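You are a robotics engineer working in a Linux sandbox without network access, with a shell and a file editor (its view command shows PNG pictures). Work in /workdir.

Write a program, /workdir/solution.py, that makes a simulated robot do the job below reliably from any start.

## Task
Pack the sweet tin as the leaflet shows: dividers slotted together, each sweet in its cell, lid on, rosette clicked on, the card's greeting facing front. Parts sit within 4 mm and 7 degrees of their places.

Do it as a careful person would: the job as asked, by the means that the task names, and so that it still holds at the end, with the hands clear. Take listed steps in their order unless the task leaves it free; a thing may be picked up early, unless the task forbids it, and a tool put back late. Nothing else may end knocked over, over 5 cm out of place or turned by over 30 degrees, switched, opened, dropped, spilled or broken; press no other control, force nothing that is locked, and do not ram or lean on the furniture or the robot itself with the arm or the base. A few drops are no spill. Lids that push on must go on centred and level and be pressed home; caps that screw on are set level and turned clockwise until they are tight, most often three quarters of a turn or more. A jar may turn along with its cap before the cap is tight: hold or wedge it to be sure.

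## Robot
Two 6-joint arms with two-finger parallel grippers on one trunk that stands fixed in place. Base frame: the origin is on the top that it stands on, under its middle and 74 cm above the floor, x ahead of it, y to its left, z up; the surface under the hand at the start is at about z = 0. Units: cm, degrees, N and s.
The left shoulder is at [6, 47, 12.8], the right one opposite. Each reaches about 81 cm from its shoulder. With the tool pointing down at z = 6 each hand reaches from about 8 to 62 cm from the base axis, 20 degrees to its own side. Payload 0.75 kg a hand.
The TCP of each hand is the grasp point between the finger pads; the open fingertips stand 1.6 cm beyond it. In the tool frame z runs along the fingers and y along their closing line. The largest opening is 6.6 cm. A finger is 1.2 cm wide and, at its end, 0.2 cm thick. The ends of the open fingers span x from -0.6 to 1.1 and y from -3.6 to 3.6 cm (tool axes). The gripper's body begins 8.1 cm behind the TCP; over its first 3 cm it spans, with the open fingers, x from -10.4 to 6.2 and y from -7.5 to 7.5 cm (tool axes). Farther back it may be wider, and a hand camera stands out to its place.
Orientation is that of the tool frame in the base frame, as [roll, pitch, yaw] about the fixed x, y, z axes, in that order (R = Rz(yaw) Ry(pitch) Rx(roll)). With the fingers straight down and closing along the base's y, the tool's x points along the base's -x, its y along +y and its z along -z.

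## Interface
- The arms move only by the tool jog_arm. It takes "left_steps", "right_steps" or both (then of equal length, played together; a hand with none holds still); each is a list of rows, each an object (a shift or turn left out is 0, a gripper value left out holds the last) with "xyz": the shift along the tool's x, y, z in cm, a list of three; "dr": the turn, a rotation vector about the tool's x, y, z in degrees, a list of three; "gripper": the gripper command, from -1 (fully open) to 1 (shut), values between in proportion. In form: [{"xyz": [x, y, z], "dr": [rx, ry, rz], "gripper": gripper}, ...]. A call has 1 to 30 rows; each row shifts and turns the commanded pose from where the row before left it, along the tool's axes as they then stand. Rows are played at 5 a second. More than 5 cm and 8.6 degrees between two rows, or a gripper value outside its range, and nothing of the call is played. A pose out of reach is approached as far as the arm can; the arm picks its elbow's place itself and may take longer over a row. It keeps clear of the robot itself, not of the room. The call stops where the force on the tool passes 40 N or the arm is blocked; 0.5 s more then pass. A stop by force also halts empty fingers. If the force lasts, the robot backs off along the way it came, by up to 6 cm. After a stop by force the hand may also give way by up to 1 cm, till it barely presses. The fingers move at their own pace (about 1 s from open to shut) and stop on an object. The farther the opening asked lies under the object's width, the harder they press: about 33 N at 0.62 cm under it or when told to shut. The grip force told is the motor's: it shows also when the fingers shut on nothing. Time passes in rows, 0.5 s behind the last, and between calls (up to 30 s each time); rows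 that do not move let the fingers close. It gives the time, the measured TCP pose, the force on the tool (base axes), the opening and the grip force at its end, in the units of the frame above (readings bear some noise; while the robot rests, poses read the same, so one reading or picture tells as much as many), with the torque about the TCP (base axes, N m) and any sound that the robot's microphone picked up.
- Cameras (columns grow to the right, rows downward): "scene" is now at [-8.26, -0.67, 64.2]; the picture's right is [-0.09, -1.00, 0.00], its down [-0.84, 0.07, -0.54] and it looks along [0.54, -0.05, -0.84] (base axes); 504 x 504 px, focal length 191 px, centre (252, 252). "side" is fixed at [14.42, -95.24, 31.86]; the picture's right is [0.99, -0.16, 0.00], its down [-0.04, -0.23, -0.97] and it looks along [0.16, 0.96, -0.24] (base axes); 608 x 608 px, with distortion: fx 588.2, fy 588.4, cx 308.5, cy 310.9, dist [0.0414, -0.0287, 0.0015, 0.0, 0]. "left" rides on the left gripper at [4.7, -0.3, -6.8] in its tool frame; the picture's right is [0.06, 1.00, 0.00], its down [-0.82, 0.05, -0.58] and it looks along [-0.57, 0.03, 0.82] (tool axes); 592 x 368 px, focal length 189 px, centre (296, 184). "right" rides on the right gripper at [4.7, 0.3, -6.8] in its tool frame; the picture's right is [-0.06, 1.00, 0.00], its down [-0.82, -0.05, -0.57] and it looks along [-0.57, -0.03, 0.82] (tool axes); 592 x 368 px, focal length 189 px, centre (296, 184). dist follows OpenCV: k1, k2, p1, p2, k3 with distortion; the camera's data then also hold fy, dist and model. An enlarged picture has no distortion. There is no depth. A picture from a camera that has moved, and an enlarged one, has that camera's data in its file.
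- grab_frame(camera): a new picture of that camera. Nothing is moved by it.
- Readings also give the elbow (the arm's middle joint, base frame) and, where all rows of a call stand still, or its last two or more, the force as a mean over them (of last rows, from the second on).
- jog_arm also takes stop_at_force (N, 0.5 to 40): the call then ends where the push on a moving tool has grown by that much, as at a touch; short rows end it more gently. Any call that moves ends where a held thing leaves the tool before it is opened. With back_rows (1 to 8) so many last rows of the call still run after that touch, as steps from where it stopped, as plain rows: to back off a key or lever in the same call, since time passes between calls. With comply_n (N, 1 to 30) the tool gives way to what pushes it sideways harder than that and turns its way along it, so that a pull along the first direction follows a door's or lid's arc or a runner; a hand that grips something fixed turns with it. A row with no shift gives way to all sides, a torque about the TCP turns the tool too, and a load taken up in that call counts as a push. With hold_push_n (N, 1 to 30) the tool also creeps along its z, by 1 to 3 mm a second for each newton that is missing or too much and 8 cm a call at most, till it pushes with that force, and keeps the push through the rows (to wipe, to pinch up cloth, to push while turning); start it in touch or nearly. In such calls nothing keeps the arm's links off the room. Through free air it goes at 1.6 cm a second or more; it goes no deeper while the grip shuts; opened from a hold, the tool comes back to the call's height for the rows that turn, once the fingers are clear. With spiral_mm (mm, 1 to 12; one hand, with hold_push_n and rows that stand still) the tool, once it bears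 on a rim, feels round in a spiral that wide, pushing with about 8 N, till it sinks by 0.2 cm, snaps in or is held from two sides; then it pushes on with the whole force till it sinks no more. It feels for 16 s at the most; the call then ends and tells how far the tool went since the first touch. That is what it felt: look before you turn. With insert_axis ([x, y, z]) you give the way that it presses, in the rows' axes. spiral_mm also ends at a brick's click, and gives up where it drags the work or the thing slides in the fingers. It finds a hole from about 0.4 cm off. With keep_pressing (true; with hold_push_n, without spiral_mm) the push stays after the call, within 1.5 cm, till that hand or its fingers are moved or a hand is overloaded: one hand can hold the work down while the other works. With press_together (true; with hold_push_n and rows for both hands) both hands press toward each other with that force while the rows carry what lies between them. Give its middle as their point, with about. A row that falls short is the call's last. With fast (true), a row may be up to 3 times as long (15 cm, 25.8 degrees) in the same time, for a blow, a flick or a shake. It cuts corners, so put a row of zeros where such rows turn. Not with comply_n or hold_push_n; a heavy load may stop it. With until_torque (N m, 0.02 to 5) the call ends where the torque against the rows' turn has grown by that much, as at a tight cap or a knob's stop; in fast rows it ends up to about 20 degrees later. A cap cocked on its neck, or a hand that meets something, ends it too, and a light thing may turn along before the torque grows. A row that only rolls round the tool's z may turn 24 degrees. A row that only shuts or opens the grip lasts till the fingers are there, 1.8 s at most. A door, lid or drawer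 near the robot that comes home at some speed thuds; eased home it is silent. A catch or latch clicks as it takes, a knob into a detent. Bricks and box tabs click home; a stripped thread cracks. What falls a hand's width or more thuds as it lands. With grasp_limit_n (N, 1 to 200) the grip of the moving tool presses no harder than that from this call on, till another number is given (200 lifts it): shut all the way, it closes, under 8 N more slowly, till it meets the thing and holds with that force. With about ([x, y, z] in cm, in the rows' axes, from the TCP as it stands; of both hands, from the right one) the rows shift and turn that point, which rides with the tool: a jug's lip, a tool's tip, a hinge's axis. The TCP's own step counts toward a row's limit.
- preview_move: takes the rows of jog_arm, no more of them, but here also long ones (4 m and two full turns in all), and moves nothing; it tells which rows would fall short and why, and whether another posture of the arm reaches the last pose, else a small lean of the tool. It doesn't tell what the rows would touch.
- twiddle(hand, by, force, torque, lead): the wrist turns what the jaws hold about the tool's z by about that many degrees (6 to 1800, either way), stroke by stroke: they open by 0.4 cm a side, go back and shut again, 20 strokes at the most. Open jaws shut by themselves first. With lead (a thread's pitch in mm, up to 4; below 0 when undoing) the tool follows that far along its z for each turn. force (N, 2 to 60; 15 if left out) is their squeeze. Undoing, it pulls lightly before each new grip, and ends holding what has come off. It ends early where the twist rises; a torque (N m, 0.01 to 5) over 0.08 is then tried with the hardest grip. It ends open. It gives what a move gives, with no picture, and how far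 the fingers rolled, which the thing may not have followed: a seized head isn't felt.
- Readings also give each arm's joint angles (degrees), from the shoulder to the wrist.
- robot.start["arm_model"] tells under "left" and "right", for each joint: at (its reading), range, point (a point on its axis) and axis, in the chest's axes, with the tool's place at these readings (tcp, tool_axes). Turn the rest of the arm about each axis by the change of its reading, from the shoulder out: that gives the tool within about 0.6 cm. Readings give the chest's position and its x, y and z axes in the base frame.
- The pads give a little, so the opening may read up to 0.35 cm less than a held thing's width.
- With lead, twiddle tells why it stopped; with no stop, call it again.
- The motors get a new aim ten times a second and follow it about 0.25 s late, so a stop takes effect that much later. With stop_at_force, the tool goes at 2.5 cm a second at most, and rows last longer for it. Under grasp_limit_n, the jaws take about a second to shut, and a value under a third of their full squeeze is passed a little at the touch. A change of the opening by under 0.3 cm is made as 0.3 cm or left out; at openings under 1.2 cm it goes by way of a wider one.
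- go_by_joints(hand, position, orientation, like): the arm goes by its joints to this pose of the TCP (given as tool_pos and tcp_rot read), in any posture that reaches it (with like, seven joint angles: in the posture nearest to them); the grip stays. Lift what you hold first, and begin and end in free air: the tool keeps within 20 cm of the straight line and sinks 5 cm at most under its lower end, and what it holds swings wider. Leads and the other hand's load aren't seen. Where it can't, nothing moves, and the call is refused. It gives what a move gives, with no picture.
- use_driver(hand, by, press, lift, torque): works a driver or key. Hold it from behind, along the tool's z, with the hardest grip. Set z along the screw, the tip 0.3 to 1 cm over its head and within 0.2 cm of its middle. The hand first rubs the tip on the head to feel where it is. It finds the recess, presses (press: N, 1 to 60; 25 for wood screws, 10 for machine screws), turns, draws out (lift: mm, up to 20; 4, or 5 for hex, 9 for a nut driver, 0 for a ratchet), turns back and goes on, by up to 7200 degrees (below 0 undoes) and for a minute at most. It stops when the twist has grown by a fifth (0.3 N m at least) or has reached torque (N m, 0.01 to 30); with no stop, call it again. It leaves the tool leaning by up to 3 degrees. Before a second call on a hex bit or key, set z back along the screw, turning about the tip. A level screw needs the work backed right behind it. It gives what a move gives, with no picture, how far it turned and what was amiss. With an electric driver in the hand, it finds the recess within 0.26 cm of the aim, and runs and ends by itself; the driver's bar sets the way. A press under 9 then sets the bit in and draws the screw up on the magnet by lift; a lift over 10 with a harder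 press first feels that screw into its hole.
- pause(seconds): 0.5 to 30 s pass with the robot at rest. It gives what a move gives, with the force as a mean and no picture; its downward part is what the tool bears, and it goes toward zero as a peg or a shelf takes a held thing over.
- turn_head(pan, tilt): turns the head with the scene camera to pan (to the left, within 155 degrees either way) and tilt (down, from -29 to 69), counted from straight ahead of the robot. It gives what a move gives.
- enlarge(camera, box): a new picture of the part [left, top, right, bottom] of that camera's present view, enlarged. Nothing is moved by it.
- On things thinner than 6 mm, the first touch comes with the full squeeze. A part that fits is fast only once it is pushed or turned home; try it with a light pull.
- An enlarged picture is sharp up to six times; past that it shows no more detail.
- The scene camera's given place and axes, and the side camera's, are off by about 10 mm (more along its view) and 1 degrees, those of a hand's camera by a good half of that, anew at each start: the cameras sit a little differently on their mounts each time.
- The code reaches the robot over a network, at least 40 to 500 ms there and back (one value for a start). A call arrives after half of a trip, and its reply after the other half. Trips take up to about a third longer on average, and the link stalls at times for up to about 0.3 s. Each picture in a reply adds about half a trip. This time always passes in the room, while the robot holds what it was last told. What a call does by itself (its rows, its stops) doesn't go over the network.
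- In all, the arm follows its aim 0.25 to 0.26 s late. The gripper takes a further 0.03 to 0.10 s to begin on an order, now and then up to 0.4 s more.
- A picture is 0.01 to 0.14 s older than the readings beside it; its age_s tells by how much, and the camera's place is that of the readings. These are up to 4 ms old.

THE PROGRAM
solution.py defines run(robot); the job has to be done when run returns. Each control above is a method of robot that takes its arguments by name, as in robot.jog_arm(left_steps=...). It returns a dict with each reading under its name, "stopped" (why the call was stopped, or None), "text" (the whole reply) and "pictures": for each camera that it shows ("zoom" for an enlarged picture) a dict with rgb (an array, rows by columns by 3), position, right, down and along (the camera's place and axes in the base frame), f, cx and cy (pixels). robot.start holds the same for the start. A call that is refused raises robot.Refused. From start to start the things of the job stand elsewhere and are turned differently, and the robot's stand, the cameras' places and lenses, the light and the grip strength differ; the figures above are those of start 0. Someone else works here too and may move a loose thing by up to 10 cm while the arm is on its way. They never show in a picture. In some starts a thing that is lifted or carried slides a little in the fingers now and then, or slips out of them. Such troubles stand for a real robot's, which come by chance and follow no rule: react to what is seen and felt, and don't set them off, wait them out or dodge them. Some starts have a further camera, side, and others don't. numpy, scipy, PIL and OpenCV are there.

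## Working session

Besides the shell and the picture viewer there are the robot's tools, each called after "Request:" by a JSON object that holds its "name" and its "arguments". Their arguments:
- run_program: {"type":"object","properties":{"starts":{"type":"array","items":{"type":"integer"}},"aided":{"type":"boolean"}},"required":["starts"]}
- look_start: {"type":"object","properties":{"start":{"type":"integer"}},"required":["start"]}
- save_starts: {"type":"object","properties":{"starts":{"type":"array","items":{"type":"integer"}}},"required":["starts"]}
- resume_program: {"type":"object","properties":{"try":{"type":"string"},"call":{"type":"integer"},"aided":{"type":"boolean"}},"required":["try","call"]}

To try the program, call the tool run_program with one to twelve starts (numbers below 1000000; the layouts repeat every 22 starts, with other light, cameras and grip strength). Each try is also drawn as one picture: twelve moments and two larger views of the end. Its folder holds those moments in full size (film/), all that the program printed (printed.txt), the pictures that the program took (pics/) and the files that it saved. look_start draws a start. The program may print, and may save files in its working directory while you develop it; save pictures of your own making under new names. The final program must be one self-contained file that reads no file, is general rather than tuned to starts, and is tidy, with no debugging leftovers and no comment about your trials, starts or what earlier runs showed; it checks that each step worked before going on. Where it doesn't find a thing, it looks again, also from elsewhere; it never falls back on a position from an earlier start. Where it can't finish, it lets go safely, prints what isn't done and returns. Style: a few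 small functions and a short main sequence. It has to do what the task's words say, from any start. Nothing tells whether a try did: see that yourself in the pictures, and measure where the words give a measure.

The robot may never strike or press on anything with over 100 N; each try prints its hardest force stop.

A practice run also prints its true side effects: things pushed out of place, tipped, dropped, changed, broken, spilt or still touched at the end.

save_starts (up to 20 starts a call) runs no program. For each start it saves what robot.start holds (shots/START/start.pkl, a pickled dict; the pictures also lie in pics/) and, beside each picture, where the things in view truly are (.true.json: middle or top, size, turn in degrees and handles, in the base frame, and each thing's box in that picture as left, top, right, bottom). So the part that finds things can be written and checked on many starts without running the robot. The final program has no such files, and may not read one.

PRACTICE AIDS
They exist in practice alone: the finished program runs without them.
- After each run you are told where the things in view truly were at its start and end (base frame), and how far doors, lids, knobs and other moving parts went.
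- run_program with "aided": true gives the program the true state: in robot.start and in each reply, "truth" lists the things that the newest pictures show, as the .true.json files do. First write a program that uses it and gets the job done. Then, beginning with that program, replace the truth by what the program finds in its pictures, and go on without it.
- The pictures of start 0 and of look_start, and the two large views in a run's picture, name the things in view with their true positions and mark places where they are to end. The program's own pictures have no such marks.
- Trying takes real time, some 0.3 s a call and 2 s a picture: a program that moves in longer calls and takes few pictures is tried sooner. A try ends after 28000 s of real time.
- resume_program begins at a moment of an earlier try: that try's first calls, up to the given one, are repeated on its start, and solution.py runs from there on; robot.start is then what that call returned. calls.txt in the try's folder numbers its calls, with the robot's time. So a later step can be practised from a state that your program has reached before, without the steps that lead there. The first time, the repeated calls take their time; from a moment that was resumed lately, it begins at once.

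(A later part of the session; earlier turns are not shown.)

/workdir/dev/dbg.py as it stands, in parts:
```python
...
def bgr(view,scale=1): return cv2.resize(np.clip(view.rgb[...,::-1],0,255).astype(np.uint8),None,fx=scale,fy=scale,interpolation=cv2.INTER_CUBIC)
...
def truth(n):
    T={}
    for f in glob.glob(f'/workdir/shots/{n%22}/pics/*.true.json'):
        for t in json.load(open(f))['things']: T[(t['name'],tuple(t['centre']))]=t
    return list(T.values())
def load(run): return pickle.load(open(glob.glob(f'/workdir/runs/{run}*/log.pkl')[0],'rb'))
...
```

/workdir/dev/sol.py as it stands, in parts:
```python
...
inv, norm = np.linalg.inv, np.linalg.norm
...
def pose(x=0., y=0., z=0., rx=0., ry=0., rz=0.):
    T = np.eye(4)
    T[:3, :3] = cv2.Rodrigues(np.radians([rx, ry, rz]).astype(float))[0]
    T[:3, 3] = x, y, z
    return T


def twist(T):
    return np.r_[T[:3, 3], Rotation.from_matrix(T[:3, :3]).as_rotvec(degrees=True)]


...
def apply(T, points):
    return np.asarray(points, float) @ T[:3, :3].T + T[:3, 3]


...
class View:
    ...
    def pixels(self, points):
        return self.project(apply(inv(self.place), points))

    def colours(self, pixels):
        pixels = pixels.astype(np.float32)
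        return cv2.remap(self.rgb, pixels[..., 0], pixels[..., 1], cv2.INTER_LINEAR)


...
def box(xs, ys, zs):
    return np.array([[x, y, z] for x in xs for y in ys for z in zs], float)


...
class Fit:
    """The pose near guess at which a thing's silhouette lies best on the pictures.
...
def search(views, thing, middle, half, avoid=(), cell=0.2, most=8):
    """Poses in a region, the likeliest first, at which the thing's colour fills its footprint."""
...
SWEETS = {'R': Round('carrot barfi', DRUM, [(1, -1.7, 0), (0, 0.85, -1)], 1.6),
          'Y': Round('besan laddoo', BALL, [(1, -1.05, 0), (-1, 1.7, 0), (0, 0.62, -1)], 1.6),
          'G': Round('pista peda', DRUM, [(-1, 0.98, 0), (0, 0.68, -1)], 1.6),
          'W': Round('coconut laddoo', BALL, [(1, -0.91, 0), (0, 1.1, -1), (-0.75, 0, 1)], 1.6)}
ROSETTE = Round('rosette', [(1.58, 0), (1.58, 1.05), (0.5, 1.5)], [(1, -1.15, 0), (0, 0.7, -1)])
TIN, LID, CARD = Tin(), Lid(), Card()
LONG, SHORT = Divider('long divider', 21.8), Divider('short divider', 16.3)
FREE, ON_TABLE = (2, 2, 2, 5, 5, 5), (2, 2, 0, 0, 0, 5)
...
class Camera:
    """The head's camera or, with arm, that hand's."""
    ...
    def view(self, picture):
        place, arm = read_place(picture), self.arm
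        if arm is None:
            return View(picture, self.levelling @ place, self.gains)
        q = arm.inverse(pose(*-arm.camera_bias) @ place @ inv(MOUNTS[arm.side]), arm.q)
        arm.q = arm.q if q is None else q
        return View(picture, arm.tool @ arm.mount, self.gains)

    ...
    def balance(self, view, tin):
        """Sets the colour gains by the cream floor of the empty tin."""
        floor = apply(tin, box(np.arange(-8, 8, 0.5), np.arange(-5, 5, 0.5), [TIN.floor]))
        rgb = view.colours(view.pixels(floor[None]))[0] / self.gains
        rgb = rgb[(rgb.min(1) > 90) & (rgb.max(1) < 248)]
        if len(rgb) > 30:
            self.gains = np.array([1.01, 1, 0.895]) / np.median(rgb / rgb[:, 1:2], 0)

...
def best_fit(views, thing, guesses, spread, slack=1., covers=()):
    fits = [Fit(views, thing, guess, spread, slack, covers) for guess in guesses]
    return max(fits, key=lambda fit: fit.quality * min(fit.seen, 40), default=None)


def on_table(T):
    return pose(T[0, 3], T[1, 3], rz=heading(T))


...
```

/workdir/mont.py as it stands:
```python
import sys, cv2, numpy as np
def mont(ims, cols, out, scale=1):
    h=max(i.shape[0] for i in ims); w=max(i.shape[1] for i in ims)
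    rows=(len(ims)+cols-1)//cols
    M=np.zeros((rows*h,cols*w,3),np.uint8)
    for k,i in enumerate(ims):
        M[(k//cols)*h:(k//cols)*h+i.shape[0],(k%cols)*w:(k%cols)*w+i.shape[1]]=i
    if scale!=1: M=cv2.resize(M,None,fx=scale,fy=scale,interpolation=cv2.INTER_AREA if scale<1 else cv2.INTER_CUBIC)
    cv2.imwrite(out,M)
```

Request:
{"name": "run_program", "arguments": {"starts": [1,4,5,11,12,15,16,17,19,20,21,13]}}

```text
start 1: the program ran to its end; ended at 12 s after 10 calls; force stops 0; side effects: none; picture: runs/014_start1/film.png
truly, at the start (base frame, cm): sweet tin middle [36.3, -5.4, 2.3], turned -90.0 degrees; long divider middle [42.8, 25.5, 1.6], turned -90.0 degrees; long divider middle [46.3, 25.5, 1.6], turned -90.0 degrees; short divider middle [20.3, -28.0, 1.6], turned -90.0 degrees; short divider middle [23.7, -28.0, 1.6], turned -90.0 degrees; short divider middle [27.1, -28.0, 1.6], turned -90.0 degrees; carrot barfi middle [14.6, 28.6, 1.7], turned 41.0 degrees; pista peda middle [9.3, 18.5, 1.7], turned 176.0 degrees; coconut laddoo middle [21.8, 15.0, 2.1], turned 98.0 degrees; carrot barfi middle [22.9, 36.4, 2.1], turned -42.0 degrees; besan laddoo middle [22.4, 26.5, 2.1], turned 116.0 degrees; carrot barfi middle [35.8, 36.0, 2.1], turned 51.0 degrees; besan laddoo middle [28.8, 29.0, 2.1], turned 145.0 degrees; pista peda middle [6.3, 32.1, 1.7], turned -78.0 degrees; coconut laddoo middle [28.8, 15.0, 2.1], turned 4.0 degrees; besan laddoo middle [35.8, 29.0, 2.1], turned 98.0 degrees
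truly, at the end (base frame, cm): sweet tin middle [36.3, -5.4, 2.3], turned -90.0 degrees; long divider middle [42.8, 25.5, 1.6], turned -90.0 degrees; long divider middle [46.3, 25.5, 1.6], turned -90.0 degrees; short divider middle [20.3, -28.0, 1.6], turned -90.0 degrees; short divider middle [23.7, -28.0, 1.6], turned -90.0 degrees; short divider middle [27.1, -28.0, 1.6], turned -90.0 degrees; carrot barfi middle [14.6, 28.6, 1.7], turned 41.0 degrees; pista peda middle [9.3, 18.5, 1.7], turned 176.0 degrees; coconut laddoo middle [21.8, 15.0, 2.1], turned 98.0 degrees; carrot barfi middle [22.9, 36.4, 2.1], turned -42.0 degrees; besan laddoo middle [22.4, 26.5, 2.1], turned 116.0 degrees; carrot barfi middle [35.8, 36.0, 2.1], turned 51.0 degrees; besan laddoo middle [28.8, 29.0, 2.1], turned 145.0 degrees; pista peda middle [6.3, 32.1, 1.7], turned -78.0 degrees; coconut laddoo middle [28.8, 15.0, 2.1], turned 4.0 degrees; besan laddoo middle [35.8, 29.0, 2.1], turned 98.0 degrees
[(504, 504, 3), (504, 504, 3), (504, 504, 3), (504, 504, 3), (504, 504, 3), (504, 504, 3)] [680, 746, 667, 870, 935, 848]

start 4: the program ran to its end; ended at 9 s after 10 calls; force stops 0; side effects: none; picture: runs/014_start4/film.png
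truly, at the start (base frame, cm): sweet tin middle [41.6, 0.9, 2.3], turned -94.0 degrees; long divider middle [47.8, 30.5, 1.6], turned -90.0 degrees; long divider middle [51.3, 30.5, 1.6], turned -90.0 degrees; short divider middle [25.3, -23.0, 1.6], turned -90.0 degrees; short divider middle [28.7, -23.0, 1.6], turned -90.0 degrees; short divider middle [32.1, -23.0, 1.6], turned -90.0 degrees; carrot barfi middle [19.5, 43.6, 1.7], turned 17.0 degrees; pista peda middle [12.4, 24.6, 1.7], turned -96.0 degrees; coconut laddoo middle [26.8, 20.0, 2.1], turned 98.0 degrees; carrot barfi middle [20.2, 30.8, 1.7], turned -91.0 degrees; besan laddoo middle [26.2, 43.4, 2.1], turned -176.0 degrees; carrot barfi middle [40.8, 41.0, 2.1], turned 51.0 degrees; besan laddoo middle [33.8, 34.0, 2.1], turned 145.0 degrees; pista peda middle [33.8, 27.0, 2.1], turned -121.0 degrees; coconut laddoo middle [33.8, 20.0, 2.1], turned 4.0 degrees; besan laddoo middle [40.8, 34.0, 2.1], turned 98.0 degrees
truly, at the end (base frame, cm): sweet tin middle [41.6, 0.9, 2.3], turned -94.0 degrees; long divider middle [47.8, 30.5, 1.6], turned -90.0 degrees; long divider middle [51.3, 30.5, 1.6], turned -90.0 degrees; short divider middle [25.3, -23.0, 1.6], turned -90.0 degrees; short divider middle [28.7, -23.0, 1.6], turned -90.0 degrees; short divider middle [32.1, -23.0, 1.6], turned -90.0 degrees; carrot barfi middle [19.5, 43.6, 1.7], turned 17.0 degrees; pista peda middle [12.4, 24.6, 1.7], turned -96.0 degrees; coconut laddoo middle [26.8, 20.0, 2.1], turned 98.0 degrees; carrot barfi middle [20.2, 30.8, 1.7], turned -91.0 degrees; besan laddoo middle [26.2, 43.4, 2.1], turned -176.0 degrees; carrot barfi middle [40.8, 41.0, 2.1], turned 51.0 degrees; besan laddoo middle [33.8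, 34.0, 2.1], turned 145.0 degrees; pista peda middle [33.8, 27.0, 2.1], turned -121.0 degrees; coconut laddoo middle [33.8, 20.0, 2.1], turned 4.0 degrees; besan laddoo middle [40.8, 34.0, 2.1], turned 98.0 degrees
[(504, 504, 3), (504, 504, 3), (504, 504, 3), (504, 504, 3), (504, 504, 3), (504, 504, 3)] [681, 751, 668, 866, 937, 851]

start 5: the program ran to its end; ended at 14 s after 10 calls; force stops 0; side effects: none; picture: runs/014_start5/film.png
truly, at the start (base frame, cm): sweet tin middle [39.9, -3.4, 2.3], turned -92.0 degrees; long divider middle [47.8, 25.5, 1.6], turned -90.0 degrees; long divider middle [51.3, 25.5, 1.6], turned -90.0 degrees; short divider middle [25.3, -28.0, 1.6], turned -90.0 degrees; short divider middle [28.7, -28.0, 1.6], turned -90.0 degrees; short divider middle [32.1, -28.0, 1.6], turned -90.0 degrees; carrot barfi middle [33.3, 27.0, 2.1], turned 114.0 degrees; pista peda middle [26.8, 22.0, 2.1], turned 4.0 degrees; coconut laddoo middle [26.8, 15.0, 2.1], turned 98.0 degrees; carrot barfi middle [15.3, 36.1, 1.7], turned 120.0 degrees; besan laddoo middle [11.5, 23.2, 1.7], turned 24.0 degrees; carrot barfi middle [40.8, 36.0, 2.1], turned 51.0 degrees; besan laddoo middle [32.7, 34.7, 2.1], turned 122.0 degrees; pista peda middle [27.1, 27.9, 2.1], turned -83.0 degrees; coconut laddoo middle [33.8, 15.0, 2.1], turned 4.0 degrees; besan laddoo middle [40.8, 29.0, 2.1], turned 98.0 degrees
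truly, at the end (base frame, cm): sweet tin middle [39.9, -3.4, 2.3], turned -92.0 degrees; long divider middle [47.8, 25.5, 1.6], turned -90.0 degrees; long divider middle [51.3, 25.5, 1.6], turned -90.0 degrees; short divider middle [25.3, -28.0, 1.6], turned -90.0 degrees; short divider middle [28.7, -28.0, 1.6], turned -90.0 degrees; short divider middle [32.1, -28.0, 1.6], turned -90.0 degrees; carrot barfi middle [33.3, 27.0, 2.1], turned 114.0 degrees; pista peda middle [26.8, 22.0, 2.1], turned 4.0 degrees; coconut laddoo middle [26.8, 15.0, 2.1], turned 98.0 degrees; carrot barfi middle [15.3, 36.1, 1.7], turned 120.0 degrees; besan laddoo middle [11.5, 23.2, 1.7], turned 24.0 degrees; carrot barfi middle [40.8, 36.0, 2.1], turned 51.0 degrees; besan laddoo middle [32.7, 34.7, 2.1], turned 122.0 degrees; pista peda middle [27.1, 27.9, 2.1], turned -83.0 degrees; coconut laddoo middle [33.8, 15.0, 2.1], turned 4.0 degrees; besan laddoo middle [40.8, 29.0, 2.1], turned 98.0 degrees
[(504, 504, 3), (504, 504, 3), (504, 504, 3), (504, 504, 3), (504, 504, 3), (504, 504, 3)] [683, 748, 667, 865, 938, 851]

start 11: the program ran to its end; ended at 10 s after 10 calls; force stops 0; side effects: none; picture: runs/014_start11/film.png
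truly, at the start (base frame, cm): sweet tin middle [41.6, -4.0, 2.3], turned -94.0 degrees; long divider middle [47.8, 25.5, 1.6], turned -90.0 degrees; long divider middle [51.3, 25.5, 1.6], turned -90.0 degrees; short divider middle [25.3, -28.0, 1.6], turned -90.0 degrees; short divider middle [28.7, -28.0, 1.6], turned -90.0 degrees; short divider middle [32.1, -28.0, 1.6], turned -90.0 degrees; carrot barfi middle [16.0, 32.2, 1.7], turned -85.0 degrees; pista peda middle [26.8, 22.0, 2.1], turned 4.0 degrees; coconut laddoo middle [26.8, 15.0, 2.1], turned 98.0 degrees; carrot barfi middle [24.5, 36.2, 2.1], turned 97.0 degrees; besan laddoo middle [30.5, 33.7, 2.1], turned -147.0 degrees; carrot barfi middle [40.8, 36.0, 2.1], turned 51.0 degrees; besan laddoo middle [19.7, 20.2, 1.7], turned -50.0 degrees; pista peda middle [33.8, 22.0, 2.1], turned -121.0 degrees; coconut laddoo middle [33.8, 15.0, 2.1], turned 4.0 degrees; besan laddoo middle [40.8, 29.0, 2.1], turned 98.0 degrees
truly, at the end (base frame, cm): sweet tin middle [41.6, -4.0, 2.3], turned -94.0 degrees; long divider middle [47.8, 25.5, 1.6], turned -90.0 degrees; long divider middle [51.3, 25.5, 1.6], turned -90.0 degrees; short divider middle [25.3, -28.0, 1.6], turned -90.0 degrees; short divider middle [28.7, -28.0, 1.6], turned -90.0 degrees; short divider middle [32.1, -28.0, 1.6], turned -90.0 degrees; carrot barfi middle [16.0, 32.2, 1.7], turned -85.0 degrees; pista peda middle [26.8, 22.0, 2.1], turned 4.0 degrees; coconut laddoo middle [26.8, 15.0, 2.1], turned 98.0 degrees; carrot barfi middle [24.5, 36.2, 2.1], turned 97.0 degrees; besan laddoo middle [30.5, 33.7, 2.1], turned -147.0 degrees; carrot barfi middle [40.8, 36.0, 2.1], turned 51.0 degrees; besan laddoo middle [19.7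, 20.2, 1.7], turned -50.0 degrees; pista peda middle [33.8, 22.0, 2.1], turned -121.0 degrees; coconut laddoo middle [33.8, 15.0, 2.1], turned 4.0 degrees; besan laddoo middle [40.8, 29.0, 2.1], turned 98.0 degrees
[(504, 504, 3), (504, 504, 3), (504, 504, 3), (504, 504, 3), (504, 504, 3), (504, 504, 3)] [684, 748, 664, 867, 942, 848]

start 12: the program ran to its end; ended at 9 s after 10 calls; force stops 0; side effects: none; picture: runs/014_start12/film.png
truly, at the start (base frame, cm): sweet tin middle [43.6, 1.1, 2.3], turned -86.0 degrees; long divider middle [47.8, 30.5, 1.6], turned -90.0 degrees; long divider middle [51.3, 30.5, 1.6], turned -90.0 degrees; short divider middle [25.3, -23.0, 1.6], turned -90.0 degrees; short divider middle [28.7, -23.0, 1.6], turned -90.0 degrees; short divider middle [32.1, -23.0, 1.6], turned -90.0 degrees; carrot barfi middle [27.4, 38.4, 2.1], turned 96.0 degrees; pista peda middle [26.8, 32.7, 2.1], turned -101.0 degrees; coconut laddoo middle [26.8, 20.0, 2.1], turned 98.0 degrees; carrot barfi middle [33.8, 41.0, 2.1], turned -168.0 degrees; besan laddoo middle [16.5, 22.7, 1.7], turned -16.0 degrees; carrot barfi middle [40.8, 41.0, 2.1], turned 51.0 degrees; besan laddoo middle [12.6, 30.5, 1.7], turned 173.0 degrees; pista peda middle [20.5, 34.8, 1.7], turned -177.0 degrees; coconut laddoo middle [33.8, 20.0, 2.1], turned 4.0 degrees; besan laddoo middle [40.8, 34.0, 2.1], turned 98.0 degrees
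truly, at the end (base frame, cm): sweet tin middle [43.6, 1.1, 2.3], turned -86.0 degrees; long divider middle [47.8, 30.5, 1.6], turned -90.0 degrees; long divider middle [51.3, 30.5, 1.6], turned -90.0 degrees; short divider middle [25.3, -23.0, 1.6], turned -90.0 degrees; short divider middle [28.7, -23.0, 1.6], turned -90.0 degrees; short divider middle [32.1, -23.0, 1.6], turned -90.0 degrees; carrot barfi middle [27.4, 38.4, 2.1], turned 96.0 degrees; pista peda middle [26.8, 32.7, 2.1], turned -101.0 degrees; coconut laddoo middle [26.8, 20.0, 2.1], turned 98.0 degrees; carrot barfi middle [33.8, 41.0, 2.1], turned -168.0 degrees; besan laddoo middle [16.5, 22.7, 1.7], turned -16.0 degrees; carrot barfi middle [40.8, 41.0, 2.1], turned 51.0 degrees; besan laddoo middle [12.6, 30.5, 1.7], turned 173.0 degrees; pista peda middle [20.5, 34.8, 1.7], turned -177.0 degrees; coconut laddoo middle [33.8, 20.0, 2.1], turned 4.0 degrees; besan laddoo middle [40.8, 34.0, 2.1], turned 98.0 degrees
[(504, 504, 3), (504, 504, 3), (504, 504, 3), (504, 504, 3), (504, 504, 3), (504, 504, 3)] [682, 750, 664, 869, 940, 848]

start 15: the program ran to its end; ended at 8 s after 10 calls; force stops 0; side effects: none; picture: runs/014_start15/film.png
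truly, at the start (base frame, cm): sweet tin middle [40.5, -3.3, 2.3], turned -93.0 degrees; long divider middle [47.8, 25.5, 1.6], turned -90.0 degrees; long divider middle [51.3, 25.5, 1.6], turned -90.0 degrees; short divider middle [25.3, -28.0, 1.6], turned -90.0 degrees; short divider middle [28.7, -28.0, 1.6], turned -90.0 degrees; short divider middle [32.1, -28.0, 1.6], turned -90.0 degrees; carrot barfi middle [15.6, 22.4, 1.7], turned 164.0 degrees; pista peda middle [26.8, 22.0, 2.1], turned 4.0 degrees; coconut laddoo middle [26.8, 15.0, 2.1], turned 98.0 degrees; carrot barfi middle [12.1, 28.5, 1.7], turned 100.0 degrees; besan laddoo middle [28.0, 34.4, 2.1], turned -176.0 degrees; carrot barfi middle [40.8, 36.0, 2.1], turned 51.0 degrees; besan laddoo middle [29.5, 28.1, 2.1], turned -112.0 degrees; pista peda middle [19.9, 30.1, 1.7], turned -74.0 degrees; coconut laddoo middle [33.8, 15.0, 2.1], turned 4.0 degrees; besan laddoo middle [40.8, 29.0, 2.1], turned 98.0 degrees
truly, at the end (base frame, cm): sweet tin middle [40.5, -3.3, 2.3], turned -93.0 degrees; long divider middle [47.8, 25.5, 1.6], turned -90.0 degrees; long divider middle [51.3, 25.5, 1.6], turned -90.0 degrees; short divider middle [25.3, -28.0, 1.6], turned -90.0 degrees; short divider middle [28.7, -28.0, 1.6], turned -90.0 degrees; short divider middle [32.1, -28.0, 1.6], turned -90.0 degrees; carrot barfi middle [15.6, 22.4, 1.7], turned 164.0 degrees; pista peda middle [26.8, 22.0, 2.1], turned 4.0 degrees; coconut laddoo middle [26.8, 15.0, 2.1], turned 98.0 degrees; carrot barfi middle [12.1, 28.5, 1.7], turned 100.0 degrees; besan laddoo middle [28.0, 34.4, 2.1], turned -176.0 degrees; carrot barfi middle [40.8, 36.0, 2.1], turned 51.0 degrees; besan laddoo middle [29.5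, 28.1, 2.1], turned -112.0 degrees; pista peda middle [19.9, 30.1, 1.7], turned -74.0 degrees; coconut laddoo middle [33.8, 15.0, 2.1], turned 4.0 degrees; besan laddoo middle [40.8, 29.0, 2.1], turned 98.0 degrees
[(504, 504, 3), (504, 504, 3), (504, 504, 3), (504, 504, 3), (504, 504, 3), (504, 504, 3)] [680, 748, 666, 865, 939, 847]

start 16: the program ran to its end; ended at 11 s after 10 calls; force stops 0; side effects: none; picture: runs/014_start16/film.png
truly, at the start (base frame, cm): sweet tin middle [43.7, 0.7, 2.3], turned -89.0 degrees; long divider middle [47.8, 30.5, 1.6], turned -90.0 degrees; long divider middle [51.3, 30.5, 1.6], turned -90.0 degrees; short divider middle [25.3, -23.0, 1.6], turned -90.0 degrees; short divider middle [28.7, -23.0, 1.6], turned -90.0 degrees; short divider middle [32.1, -23.0, 1.6], turned -90.0 degrees; carrot barfi middle [18.2, 35.3, 1.7], turned 162.0 degrees; pista peda middle [27.3, 28.7, 2.1], turned 100.0 degrees; coconut laddoo middle [26.8, 20.0, 2.1], turned 98.0 degrees; carrot barfi middle [27.7, 35.3, 2.1], turned 15.0 degrees; besan laddoo middle [20.4, 43.6, 1.7], turned -54.0 degrees; carrot barfi middle [40.8, 41.0, 2.1], turned 51.0 degrees; besan laddoo middle [12.6, 23.1, 1.7], turned -178.0 degrees; pista peda middle [34.2, 34.8, 2.1], turned -42.0 degrees; coconut laddoo middle [33.8, 20.0, 2.1], turned 4.0 degrees; besan laddoo middle [40.8, 34.0, 2.1], turned 98.0 degrees
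truly, at the end (base frame, cm): sweet tin middle [43.7, 0.7, 2.3], turned -89.0 degrees; long divider middle [47.8, 30.5, 1.6], turned -90.0 degrees; long divider middle [51.3, 30.5, 1.6], turned -90.0 degrees; short divider middle [25.3, -23.0, 1.6], turned -90.0 degrees; short divider middle [28.7, -23.0, 1.6], turned -90.0 degrees; short divider middle [32.1, -23.0, 1.6], turned -90.0 degrees; carrot barfi middle [18.2, 35.3, 1.7], turned 162.0 degrees; pista peda middle [27.3, 28.7, 2.1], turned 100.0 degrees; coconut laddoo middle [26.8, 20.0, 2.1], turned 98.0 degrees; carrot barfi middle [27.7, 35.3, 2.1], turned 15.0 degrees; besan laddoo middle [20.4, 43.6, 1.7], turned -54.0 degrees; carrot barfi middle [40.8, 41.0, 2.1], turned 51.0 degrees; besan laddoo middle [12.6, 23.1, 1.7], turned -178.0 degrees; pista peda middle [34.2, 34.8, 2.1], turned -42.0 degrees; coconut laddoo middle [33.8, 20.0, 2.1], turned 4.0 degrees; besan laddoo middle [40.8, 34.0, 2.1], turned 98.0 degrees
[(504, 504, 3), (504, 504, 3), (504, 504, 3), (504, 504, 3), (504, 504, 3), (504, 504, 3)] [682, 749, 665, 864, 940, 850]

start 17: the program ran to its end; ended at 8 s after 10 calls; force stops 0; side effects: none; picture: runs/014_start17/film.png
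truly, at the start (base frame, cm): sweet tin middle [37.8, -4.3, 2.3], turned -86.0 degrees; long divider middle [42.8, 25.5, 1.6], turned -90.0 degrees; long divider middle [46.3, 25.5, 1.6], turned -90.0 degrees; short divider middle [20.3, -28.0, 1.6], turned -90.0 degrees; short divider middle [23.7, -28.0, 1.6], turned -90.0 degrees; short divider middle [27.1, -28.0, 1.6], turned -90.0 degrees; carrot barfi middle [26.4, 37.6, 2.1], turned 96.0 degrees; pista peda middle [7.5, 30.3, 1.7], turned 102.0 degrees; coconut laddoo middle [21.8, 15.0, 2.1], turned 98.0 degrees; carrot barfi middle [9.3, 23.4, 1.7], turned -6.0 degrees; besan laddoo middle [19.5, 37.3, 2.1], turned -176.0 degrees; carrot barfi middle [35.8, 36.0, 2.1], turned 51.0 degrees; besan laddoo middle [22.5, 31.1, 2.1], turned 92.0 degrees; pista peda middle [28.7, 28.7, 2.1], turned 50.0 degrees; coconut laddoo middle [28.8, 15.0, 2.1], turned 4.0 degrees; besan laddoo middle [35.8, 29.0, 2.1], turned 98.0 degrees
truly, at the end (base frame, cm): sweet tin middle [37.8, -4.3, 2.3], turned -86.0 degrees; long divider middle [42.8, 25.5, 1.6], turned -90.0 degrees; long divider middle [46.3, 25.5, 1.6], turned -90.0 degrees; short divider middle [20.3, -28.0, 1.6], turned -90.0 degrees; short divider middle [23.7, -28.0, 1.6], turned -90.0 degrees; short divider middle [27.1, -28.0, 1.6], turned -90.0 degrees; carrot barfi middle [26.4, 37.6, 2.1], turned 96.0 degrees; pista peda middle [7.5, 30.3, 1.7], turned 102.0 degrees; coconut laddoo middle [21.8, 15.0, 2.1], turned 98.0 degrees; carrot barfi middle [9.3, 23.4, 1.7], turned -6.0 degrees; besan laddoo middle [19.5, 37.3, 2.1], turned -176.0 degrees; carrot barfi middle [35.8, 36.0, 2.1], turned 51.0 degrees; besan laddoo middle [22.5, 31.1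, 2.1], turned 92.0 degrees; pista peda middle [28.7, 28.7, 2.1], turned 50.0 degrees; coconut laddoo middle [28.8, 15.0, 2.1], turned 4.0 degrees; besan laddoo middle [35.8, 29.0, 2.1], turned 98.0 degrees
[(504, 504, 3), (504, 504, 3), (504, 504, 3), (504, 504, 3), (504, 504, 3), (504, 504, 3)] [683, 747, 665, 865, 935, 851]

start 19: the program ran to its end; ended at 9 s after 10 calls; force stops 0; side effects: none; picture: runs/014_start19/film.png
truly, at the start (base frame, cm): sweet tin middle [41.2, -3.6, 2.3], turned -97.0 degrees; long divider middle [47.8, 25.5, 1.6], turned -90.0 degrees; long divider middle [51.3, 25.5, 1.6], turned -90.0 degrees; short divider middle [25.3, -28.0, 1.6], turned -90.0 degrees; short divider middle [28.7, -28.0, 1.6], turned -90.0 degrees; short divider middle [32.1, -28.0, 1.6], turned -90.0 degrees; carrot barfi middle [30.2, 37.3, 2.1], turned -45.0 degrees; pista peda middle [12.3, 20.6, 1.7], turned 27.0 degrees; coconut laddoo middle [26.8, 15.0, 2.1], turned 98.0 degrees; carrot barfi middle [19.8, 25.3, 1.7], turned 95.0 degrees; besan laddoo middle [27.0, 22.1, 2.1], turned 152.0 degrees; carrot barfi middle [40.8, 36.0, 2.1], turned 51.0 degrees; besan laddoo middle [20.3, 17.8, 1.7], turned 95.0 degrees; pista peda middle [33.8, 22.0, 2.1], turned -121.0 degrees; coconut laddoo middle [33.8, 15.0, 2.1], turned 4.0 degrees; besan laddoo middle [40.8, 29.0, 2.1], turned 98.0 degrees
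truly, at the end (base frame, cm): sweet tin middle [41.2, -3.6, 2.3], turned -97.0 degrees; long divider middle [47.8, 25.5, 1.6], turned -90.0 degrees; long divider middle [51.3, 25.5, 1.6], turned -90.0 degrees; short divider middle [25.3, -28.0, 1.6], turned -90.0 degrees; short divider middle [28.7, -28.0, 1.6], turned -90.0 degrees; short divider middle [32.1, -28.0, 1.6], turned -90.0 degrees; carrot barfi middle [30.2, 37.3, 2.1], turned -45.0 degrees; pista peda middle [12.3, 20.6, 1.7], turned 27.0 degrees; coconut laddoo middle [26.8, 15.0, 2.1], turned 98.0 degrees; carrot barfi middle [19.8, 25.3, 1.7], turned 95.0 degrees; besan laddoo middle [27.0, 22.1, 2.1], turned 152.0 degrees; carrot barfi middle [40.8, 36.0, 2.1], turned 51.0 degrees; besan laddoo middle [20.3, 17.8, 1.7], turned 95.0 degrees; pista peda middle [33.8, 22.0, 2.1], turned -121.0 degrees; coconut laddoo middle [33.8, 15.0, 2.1], turned 4.0 degrees; besan laddoo middle [40.8, 29.0, 2.1], turned 98.0 degrees
[(504, 504, 3), (504, 504, 3), (504, 504, 3), (504, 504, 3), (504, 504, 3), (504, 504, 3)] [684, 748, 665, 868, 937, 850]

start 20: the program ran to its end; ended at 10 s after 10 calls; force stops 0; side effects: none; picture: runs/014_start20/film.png
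truly, at the start (base frame, cm): sweet tin middle [34.9, -4.3, 2.3], turned -97.0 degrees; long divider middle [42.8, 25.5, 1.6], turned -90.0 degrees; long divider middle [46.3, 25.5, 1.6], turned -90.0 degrees; short divider middle [20.3, -28.0, 1.6], turned -90.0 degrees; short divider middle [23.7, -28.0, 1.6], turned -90.0 degrees; short divider middle [27.1, -28.0, 1.6], turned -90.0 degrees; carrot barfi middle [21.8, 36.0, 2.1], turned -90.0 degrees; pista peda middle [8.4, 32.8, 1.7], turned 149.0 degrees; coconut laddoo middle [21.8, 15.0, 2.1], turned 98.0 degrees; carrot barfi middle [20.7, 21.3, 2.1], turned 53.0 degrees; besan laddoo middle [10.3, 19.1, 1.7], turned -71.0 degrees; carrot barfi middle [35.8, 36.0, 2.1], turned 51.0 degrees; besan laddoo middle [28.8, 29.0, 2.1], turned 145.0 degrees; pista peda middle [27.4, 20.9, 2.1], turned -118.0 degrees; coconut laddoo middle [28.8, 15.0, 2.1], turned 4.0 degrees; besan laddoo middle [35.8, 29.0, 2.1], turned 98.0 degrees
truly, at the end (base frame, cm): sweet tin middle [34.9, -4.3, 2.3], turned -97.0 degrees; long divider middle [42.8, 25.5, 1.6], turned -90.0 degrees; long divider middle [46.3, 25.5, 1.6], turned -90.0 degrees; short divider middle [20.3, -28.0, 1.6], turned -90.0 degrees; short divider middle [23.7, -28.0, 1.6], turned -90.0 degrees; short divider middle [27.1, -28.0, 1.6], turned -90.0 degrees; carrot barfi middle [21.8, 36.0, 2.1], turned -90.0 degrees; pista peda middle [8.4, 32.8, 1.7], turned 149.0 degrees; coconut laddoo middle [21.8, 15.0, 2.1], turned 98.0 degrees; carrot barfi middle [20.7, 21.3, 2.1], turned 53.0 degrees; besan laddoo middle [10.3, 19.1, 1.7], turned -71.0 degrees; carrot barfi middle [35.8, 36.0, 2.1], turned 51.0 degrees; besan laddoo middle [28.8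, 29.0, 2.1], turned 145.0 degrees; pista peda middle [27.4, 20.9, 2.1], turned -118.0 degrees; coconut laddoo middle [28.8, 15.0, 2.1], turned 4.0 degrees; besan laddoo middle [35.8, 29.0, 2.1], turned 98.0 degrees
[(504, 504, 3), (504, 504, 3), (504, 504, 3), (504, 504, 3), (504, 504, 3), (504, 504, 3)] [684, 749, 665, 865, 941, 846]

start 21: the program ran to its end; ended at 7 s after 10 calls; force stops 0; side effects: none; picture: runs/014_start21/film.png
truly, at the start (base frame, cm): sweet tin middle [40.3, 1.7, 2.3], turned -96.0 degrees; long divider middle [47.8, 30.5, 1.6], turned -90.0 degrees; long divider middle [51.3, 30.5, 1.6], turned -90.0 degrees; short divider middle [25.3, -23.0, 1.6], turned -90.0 degrees; short divider middle [28.7, -23.0, 1.6], turned -90.0 degrees; short divider middle [32.1, -23.0, 1.6], turned -90.0 degrees; carrot barfi middle [12.8, 25.6, 1.7], turned -65.0 degrees; pista peda middle [18.2, 41.2, 1.7], turned -65.0 degrees; coconut laddoo middle [26.8, 20.0, 2.1], turned 98.0 degrees; carrot barfi middle [25.3, 36.3, 2.1], turned 79.0 degrees; besan laddoo middle [26.9, 27.1, 2.1], turned 137.0 degrees; carrot barfi middle [40.8, 41.0, 2.1], turned 51.0 degrees; besan laddoo middle [33.8, 34.0, 2.1], turned 145.0 degrees; pista peda middle [19.5, 27.7, 1.7], turned 155.0 degrees; coconut laddoo middle [33.8, 20.0, 2.1], turned 4.0 degrees; besan laddoo middle [40.8, 34.0, 2.1], turned 98.0 degrees
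truly, at the end (base frame, cm): sweet tin middle [40.3, 1.7, 2.3], turned -96.0 degrees; long divider middle [47.8, 30.5, 1.6], turned -90.0 degrees; long divider middle [51.3, 30.5, 1.6], turned -90.0 degrees; short divider middle [25.3, -23.0, 1.6], turned -90.0 degrees; short divider middle [28.7, -23.0, 1.6], turned -90.0 degrees; short divider middle [32.1, -23.0, 1.6], turned -90.0 degrees; carrot barfi middle [12.8, 25.6, 1.7], turned -65.0 degrees; pista peda middle [18.2, 41.2, 1.7], turned -65.0 degrees; coconut laddoo middle [26.8, 20.0, 2.1], turned 98.0 degrees; carrot barfi middle [25.3, 36.3, 2.1], turned 79.0 degrees; besan laddoo middle [26.9, 27.1, 2.1], turned 137.0 degrees; carrot barfi middle [40.8, 41.0, 2.1], turned 51.0 degrees; besan laddoo middle [33.8, 34.0, 2.1], turned 145.0 degrees; pista peda middle [19.5, 27.7, 1.7], turned 155.0 degrees; coconut laddoo middle [33.8, 20.0, 2.1], turned 4.0 degrees; besan laddoo middle [40.8, 34.0, 2.1], turned 98.0 degrees
[(504, 504, 3), (504, 504, 3), (504, 504, 3), (504, 504, 3), (504, 504, 3), (504, 504, 3)] [681, 747, 666, 869, 939, 850]

start 13: the program ran to its end; ended at 8 s after 10 calls; force stops 0; side effects: none; picture: runs/014_start13/film.png
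truly, at the start (base frame, cm): sweet tin middle [43.0, 5.7, 2.3], turned -92.0 degrees; long divider middle [47.8, 35.5, 1.6], turned -90.0 degrees; long divider middle [51.3, 35.5, 1.6], turned -90.0 degrees; short divider middle [25.3, -18.0, 1.6], turned -90.0 degrees; short divider middle [28.7, -18.0, 1.6], turned -90.0 degrees; short divider middle [32.1, -18.0, 1.6], turned -90.0 degrees; carrot barfi middle [14.9, 32.0, 1.7], turned 157.0 degrees; pista peda middle [26.8, 32.0, 2.1], turned 4.0 degrees; coconut laddoo middle [26.8, 25.0, 2.1], turned 98.0 degrees; carrot barfi middle [18.9, 50.2, 1.7], turned 128.0 degrees; besan laddoo middle [26.8, 39.0, 2.1], turned -43.0 degrees; carrot barfi middle [40.8, 46.0, 2.1], turned 51.0 degrees; besan laddoo middle [33.3, 44.9, 2.1], turned -155.0 degrees; pista peda middle [33.8, 32.0, 2.1], turned -121.0 degrees; coconut laddoo middle [33.8, 25.0, 2.1], turned 4.0 degrees; besan laddoo middle [40.8, 39.0, 2.1], turned 98.0 degrees
truly, at the end (base frame, cm): sweet tin middle [43.0, 5.7, 2.3], turned -92.0 degrees; long divider middle [47.8, 35.5, 1.6], turned -90.0 degrees; long divider middle [51.3, 35.5, 1.6], turned -90.0 degrees; short divider middle [25.3, -18.0, 1.6], turned -90.0 degrees; short divider middle [28.7, -18.0, 1.6], turned -90.0 degrees; short divider middle [32.1, -18.0, 1.6], turned -90.0 degrees; carrot barfi middle [14.9, 32.0, 1.7], turned 157.0 degrees; pista peda middle [26.8, 32.0, 2.1], turned 4.0 degrees; coconut laddoo middle [26.8, 25.0, 2.1], turned 98.0 degrees; carrot barfi middle [18.9, 50.2, 1.7], turned 128.0 degrees; besan laddoo middle [26.8, 39.0, 2.1], turned -43.0 degrees; carrot barfi middle [40.8, 46.0, 2.1], turned 51.0 degrees; besan laddoo middle [33.3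, 44.9, 2.1], turned -155.0 degrees; pista peda middle [33.8, 32.0, 2.1], turned -121.0 degrees; coconut laddoo middle [33.8, 25.0, 2.1], turned 4.0 degrees; besan laddoo middle [40.8, 39.0, 2.1], turned 98.0 degrees
[(504, 504, 3), (504, 504, 3), (504, 504, 3), (504, 504, 3), (504, 504, 3), (504, 504, 3)] [683, 748, 666, 868, 936, 848]
```

```bash
cd /workdir && cat >> dev/dbg.py <<'E'
def mosaics():
    for d in sorted(glob.glob('/workdir/runs/014_*')+glob.glob('/workdir/runs/007_*'),key=lambda d:int(d.split('start')[1])):
        log=pickle.load(open(d+'/log.pkl','rb'))
        yield int(d.split('start')[1]),[list(r['pictures'].values())[0] for k,_,r,_ in log if k in('grab_frame','enlarge')],d
E
cat > t19.py <<'E'
import sys,time; sys.path.insert(0,'dev')
from dbg import *
MID,HALF=(29,2),(27,52)
for n,P,d in mosaics():
    if n==13 and '007' in d: continue
    S=Camera(None); V=[S.view(p) for p in P]
    c=search(V[1:],TIN,MID,HALF,cell=.3,most=2); S.balance(V[0],c[0]); V=[S.view(p) for p in P]
    f=best_fit(V[1:],TIN,c,FREE,1.5); S.levelling=on_table(f.pose)@inv(f.pose); V=[S.view(p) for p in P][1:]
    tin=on_table(f.pose); fl=S.view(P[0]); fl=np.median(fl.colours(fl.pixels(apply(tin,box([-4,0,4],[-3,0,3],[.2]))[None]))[0],0)
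    o=f'{n} tin {twist(f.pose)} q{f.quality:.2f} fl{fl[1]:.0f}'
    av=[(tin,np.add(TIN.extent,1))]
    for th in (LID,LONG,SHORT,*SWEETS.values(),ROSETTE,CARD):
        t=time.time(); g=search(V,th,MID,HALF,av,most=6)
        if th is LID: g=g+[x@pose(rz=180) for x in g]
        F=[Fit(V,th,x,(1,1,.2,0,0,5),.6) for x in g]
        o+=f' |{th.name[:4]} '+' '.join(f'{x.quality*100:.0f}' for x in F)
        if th is LID:
            b=max(F,key=lambda x:x.quality); av.append((b.pose,np.add(LID.extent,1)))
    print(o,flush=True)
E
python t19.py
```

```text
1 tin [35.88 -4.69  0.57 -0.34  0.31 90.43] q0.86 fl225 |lid 80 33 12 21 22 28 85 31 12 22 22 28 |long 96 95 59 58 58 8 |shor 90 90 91 95 88 74 |carr 100 100 98 72 0 0 |besa 95 93 96 0 39 41 |pist 94 95 96 0 0 0 |coco 98 95 93 32 35 23 |rose 55 51 50 90 68 47 |card 91 36 37 26 33 6
2 tin [43.95 -5.55  1.32 -0.29 -0.46 90.38] q0.86 fl204 |lid 87 25 14 24 25 94 25 15 24 25 |long 97 94 64 63 52 5 |shor 93 81 92 87 89 73 |carr 100 100 96 57 17 0 |besa 95 100 100 43 53 27 |pist 96 100 93 40 12 0 |coco 96 30 100 32 36 45 |rose 33 47 63 92 57 59 |card 85 42 69 41 41 13
3 tin [40.7   1.42 -0.12  0.56 -0.59  2.26] q0.85 fl182 |lid 85 31 23 13 22 93 26 24 12 23 |long 92 97 64 63 63 44 |shor 93 96 88 94 88 74 |carr 100 97 100 85 35 22 |besa 95 95 100 44 29 35 |pist 100 96 93 28 38 0 |coco 100 95 100 44 42 33 |rose 45 95 50 50 58 51 |card 61 0 0 0 0 6
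4 tin [41.29  2.06 -0.8   0.07 -0.27 86.59] q0.86 fl219 |lid 88 16 5 30 18 26 93 17 5 32 16 27 |long 96 94 63 56 65 7 |shor 89 88 90 88 90 70 |carr 100 100 100 74 0 0 |besa 100 100 100 0 48 57 |pist 94 100 100 0 0 0 |coco 99 89 95 36 35 43 |rose 38 83 75 95 60 78 |card 88 34 46 34 33 9
5 tin [39.64 -3.07  0.75 -0.21 -0.15 88.21] q0.87 fl201 |lid 85 34 5 21 29 20 91 30 3 23 30 19 |long 95 93 60 59 59 43 |shor 92 93 90 88 88 72 |carr 100 100 100 60 0 0 |besa 100 100 100 42 0 33 |pist 96 92 98 0 0 11 |coco 100 100 98 41 24 25 |rose 61 55 93 80 52 74 |card 86 13 46 30 12 5
8 tin [41.95 -0.02  0.41  0.08  1.33 88.82] q0.91 fl206 |lid 90 11 5 27 26 16 96 13 5 27 26 13 |long 92 96 61 61 67 7 |shor 93 90 100 87 92 63 |carr 100 100 80 100 32 |besa 100 100 100 40 32 45 |pist 96 95 100 38 17 33 |coco 86 100 95 32 28 0 |rose 53 42 87 95 73 64 |card 31 49 53 38 37 18
9 tin [37.87 -3.24  2.15 -0.61 -0.71 91.14] q0.88 fl206 |lid 86 32 14 14 27 24 94 28 15 14 27 25 |long 97 94 62 61 60 20 |shor 89 89 90 89 87 70 |carr 100 97 95 69 0 11 |besa 96 100 100 0 38 38 |pist 100 94 96 0 22 19 |coco 91 100 100 37 30 32 |rose 56 50 46 86 69 61 |card 85 22 39 23 13 8
11 tin [40.59 -3.89  1.91 -0.14 -0.44 86.48] q0.87 fl221 |lid 89 34 20 3 30 26 95 29 19 3 31 27 |long 95 93 58 59 60 45 |shor 91 90 92 92 91 69 |carr 100 100 100 80 0 0 |besa 100 100 98 43 0 38 |pist 97 92 96 0 0 31 |coco 93 94 91 22 26 23 |rose 47 49 92 92 79 61 |card 88 52 36 37 0 16
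12 tin [43.47 -0.83 -0.38 -0.73  0.27 93.78] q0.87 fl200 |lid 86 16 25 27 9 91 16 26 28 9 |long 95 91 57 60 57 55 |shor 90 90 91 89 83 71 |carr 98 100 100 81 0 0 |besa 100 100 100 40 28 53 |pist 93 98 100 0 0 26 |coco 93 89 24 40 31 36 |rose 86 55 100 99 61 77 |card 89 50 48 50 46 8
13 tin [41.52  6.01 -0.48  0.78  0.02 87.69] q0.88 fl195 |lid 82 8 17 28 24 17 88 8 18 29 24 16 |long 96 95 71 68 67 62 |shor 93 90 91 90 91 75 |carr 96 98 100 59 32 0 |besa 96 98 100 0 38 55 |pist 94 98 100 40 0 0 |coco 100 98 100 30 40 39 |rose 49 93 60 62 84 61 |card 34 50 35 17 36 15
15 tin [41.16 -2.98  2.11 -1.22 -0.86 87.55] q0.87 fl208 |lid 88 33 8 29 24 95 29 9 30 25 |long 95 92 60 59 60 50 |shor 92 91 92 85 89 73 |carr 100 100 100 77 0 0 |besa 100 100 98 37 38 0 |pist 93 98 98 0 0 26 |coco 92 93 94 33 24 29 |rose 36 45 51 97 79 64 |card 90 37 54 38 36 7
16 tin [45.31  0.51  1.   -1.44 -0.9  90.79] q0.88 fl205 |lid 89 34 8 28 28 95 31 9 29 28 |long 94 92 62 65 62 48 |shor 90 91 93 88 87 71 |carr 100 96 98 76 0 0 |besa 100 97 100 45 40 44 |pist 98 93 89 0 0 15 |coco 98 95 97 35 47 22 |rose 56 70 92 51 45 71 |card 91 49 50 12 41 5
17 tin [37.89 -5.94  0.05 -0.96  0.62 92.64] q0.85 fl197 |lid 78 30 21 10 26 18 85 27 20 10 27 17 |long 96 96 58 66 58 37 |shor 91 90 90 93 88 77 |carr 100 100 98 81 0 0 |besa 98 98 100 0 0 57 |pist 94 95 96 0 0 18 |coco 100 96 98 23 32 32 |rose 25 49 85 56 70 55 |card 35 50 38 29 30 12
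18 tin [42.59 -0.56  1.08 -0.88 -0.43 89.25] q0.91 fl205 |lid 85 34 10 25 13 23 91 29 10 25 13 23 |long 96 95 61 64 62 42 |shor 90 94 91 93 93 75 |carr 100 92 100 64 25 |besa 100 96 100 0 33 0 |pist 92 96 95 0 0 12 |coco 95 100 100 26 0 21 |rose 49 58 67 90 71 79 |card 35 13 48 14 21 0
19 tin [39.94 -3.7   2.27  0.4  -0.05 82.36] q0.85 fl213 |lid 87 31 30 9 21 94 29 31 10 19 |long 95 94 61 58 59 2 |shor 92 89 92 94 88 69 |carr 100 98 100 80 0 0 |besa 100 100 99 59 0 33 |pist 91 96 100 0 0 0 |coco 29 93 88 35 49 27 |rose 58 94 94 95 59 75 |card 30 41 52 39 39 16
20 tin [36.9  -4.37 -0.58 -0.12  0.03 82.69] q0.88 fl193 |lid 83 34 10 22 25 21 86 31 10 22 26 22 |long 95 95 58 56 60 5 |shor 90 92 91 95 88 72 |carr 100 100 100 82 0 0 |besa 98 98 100 0 55 0 |pist 94 96 96 0 0 0 |coco 93 95 94 24 27 27 |rose 56 94 86 90 77 72 |card 88 61 56 32 33 14
21 tin [40.    0.72  1.83 -1.1   0.17 83.62] q0.86 fl235 |lid 90 33 27 7 25 93 31 28 7 27 |long 92 95 58 59 61 10 |shor 93 90 91 92 88 69 |carr 98 100 100 73 0 0 |besa 100 100 100 0 33 26 |pist 96 94 94 0 0 30 |coco 92 96 98 24 29 34 |rose 46 48 42 87 86 58 |card 91 44 44 31 31 32
```

```bash
cd /workdir && cat > t20.py <<'E'
import sys,time; sys.path.insert(0,'dev')
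from dbg import *
MID,HALF=(29,2),(27,52)
ims=[]; D={}
for n,P,d in mosaics():
    if n==13 and '007' in d: continue
    S=Camera(None); V=[S.view(p) for p in P]
    c=search(V[1:],TIN,MID,HALF,cell=.3,most=2); S.balance(V[0],c[0]); V=[S.view(p) for p in P]
    f=best_fit(V[1:],TIN,c,FREE,1.5); S.levelling=on_table(f.pose)@inv(f.pose); V=[S.view(p) for p in P]
    D[n]=(V,on_table(f.pose))
    sd=[t for t in truth(n) if t['name']=='short divider'][0]['centre']
    c=np.array([sd[0]+1,sd[1]-15,2])
    v=min(V[1:],key=lambda v:norm(v.pixels(c)-252)); u=v.pixels(c).astype(int)
    im=cv2.copyMakeBorder(bgr(v),100,100,100,100,0)[u[1]+20:u[1]+180,u[0]+20:u[0]+180]
    im=cv2.resize(im,None,fx=1.5,fy=1.5); cv2.putText(im,str(n),(5,15),0,.5,(0,255,255)); ims.append(im)
pickle.dump(D,open('mos.pkl','wb'))
mont(ims,6,'v/a.png')
E
python t20.py
```

```text
(no output)
```

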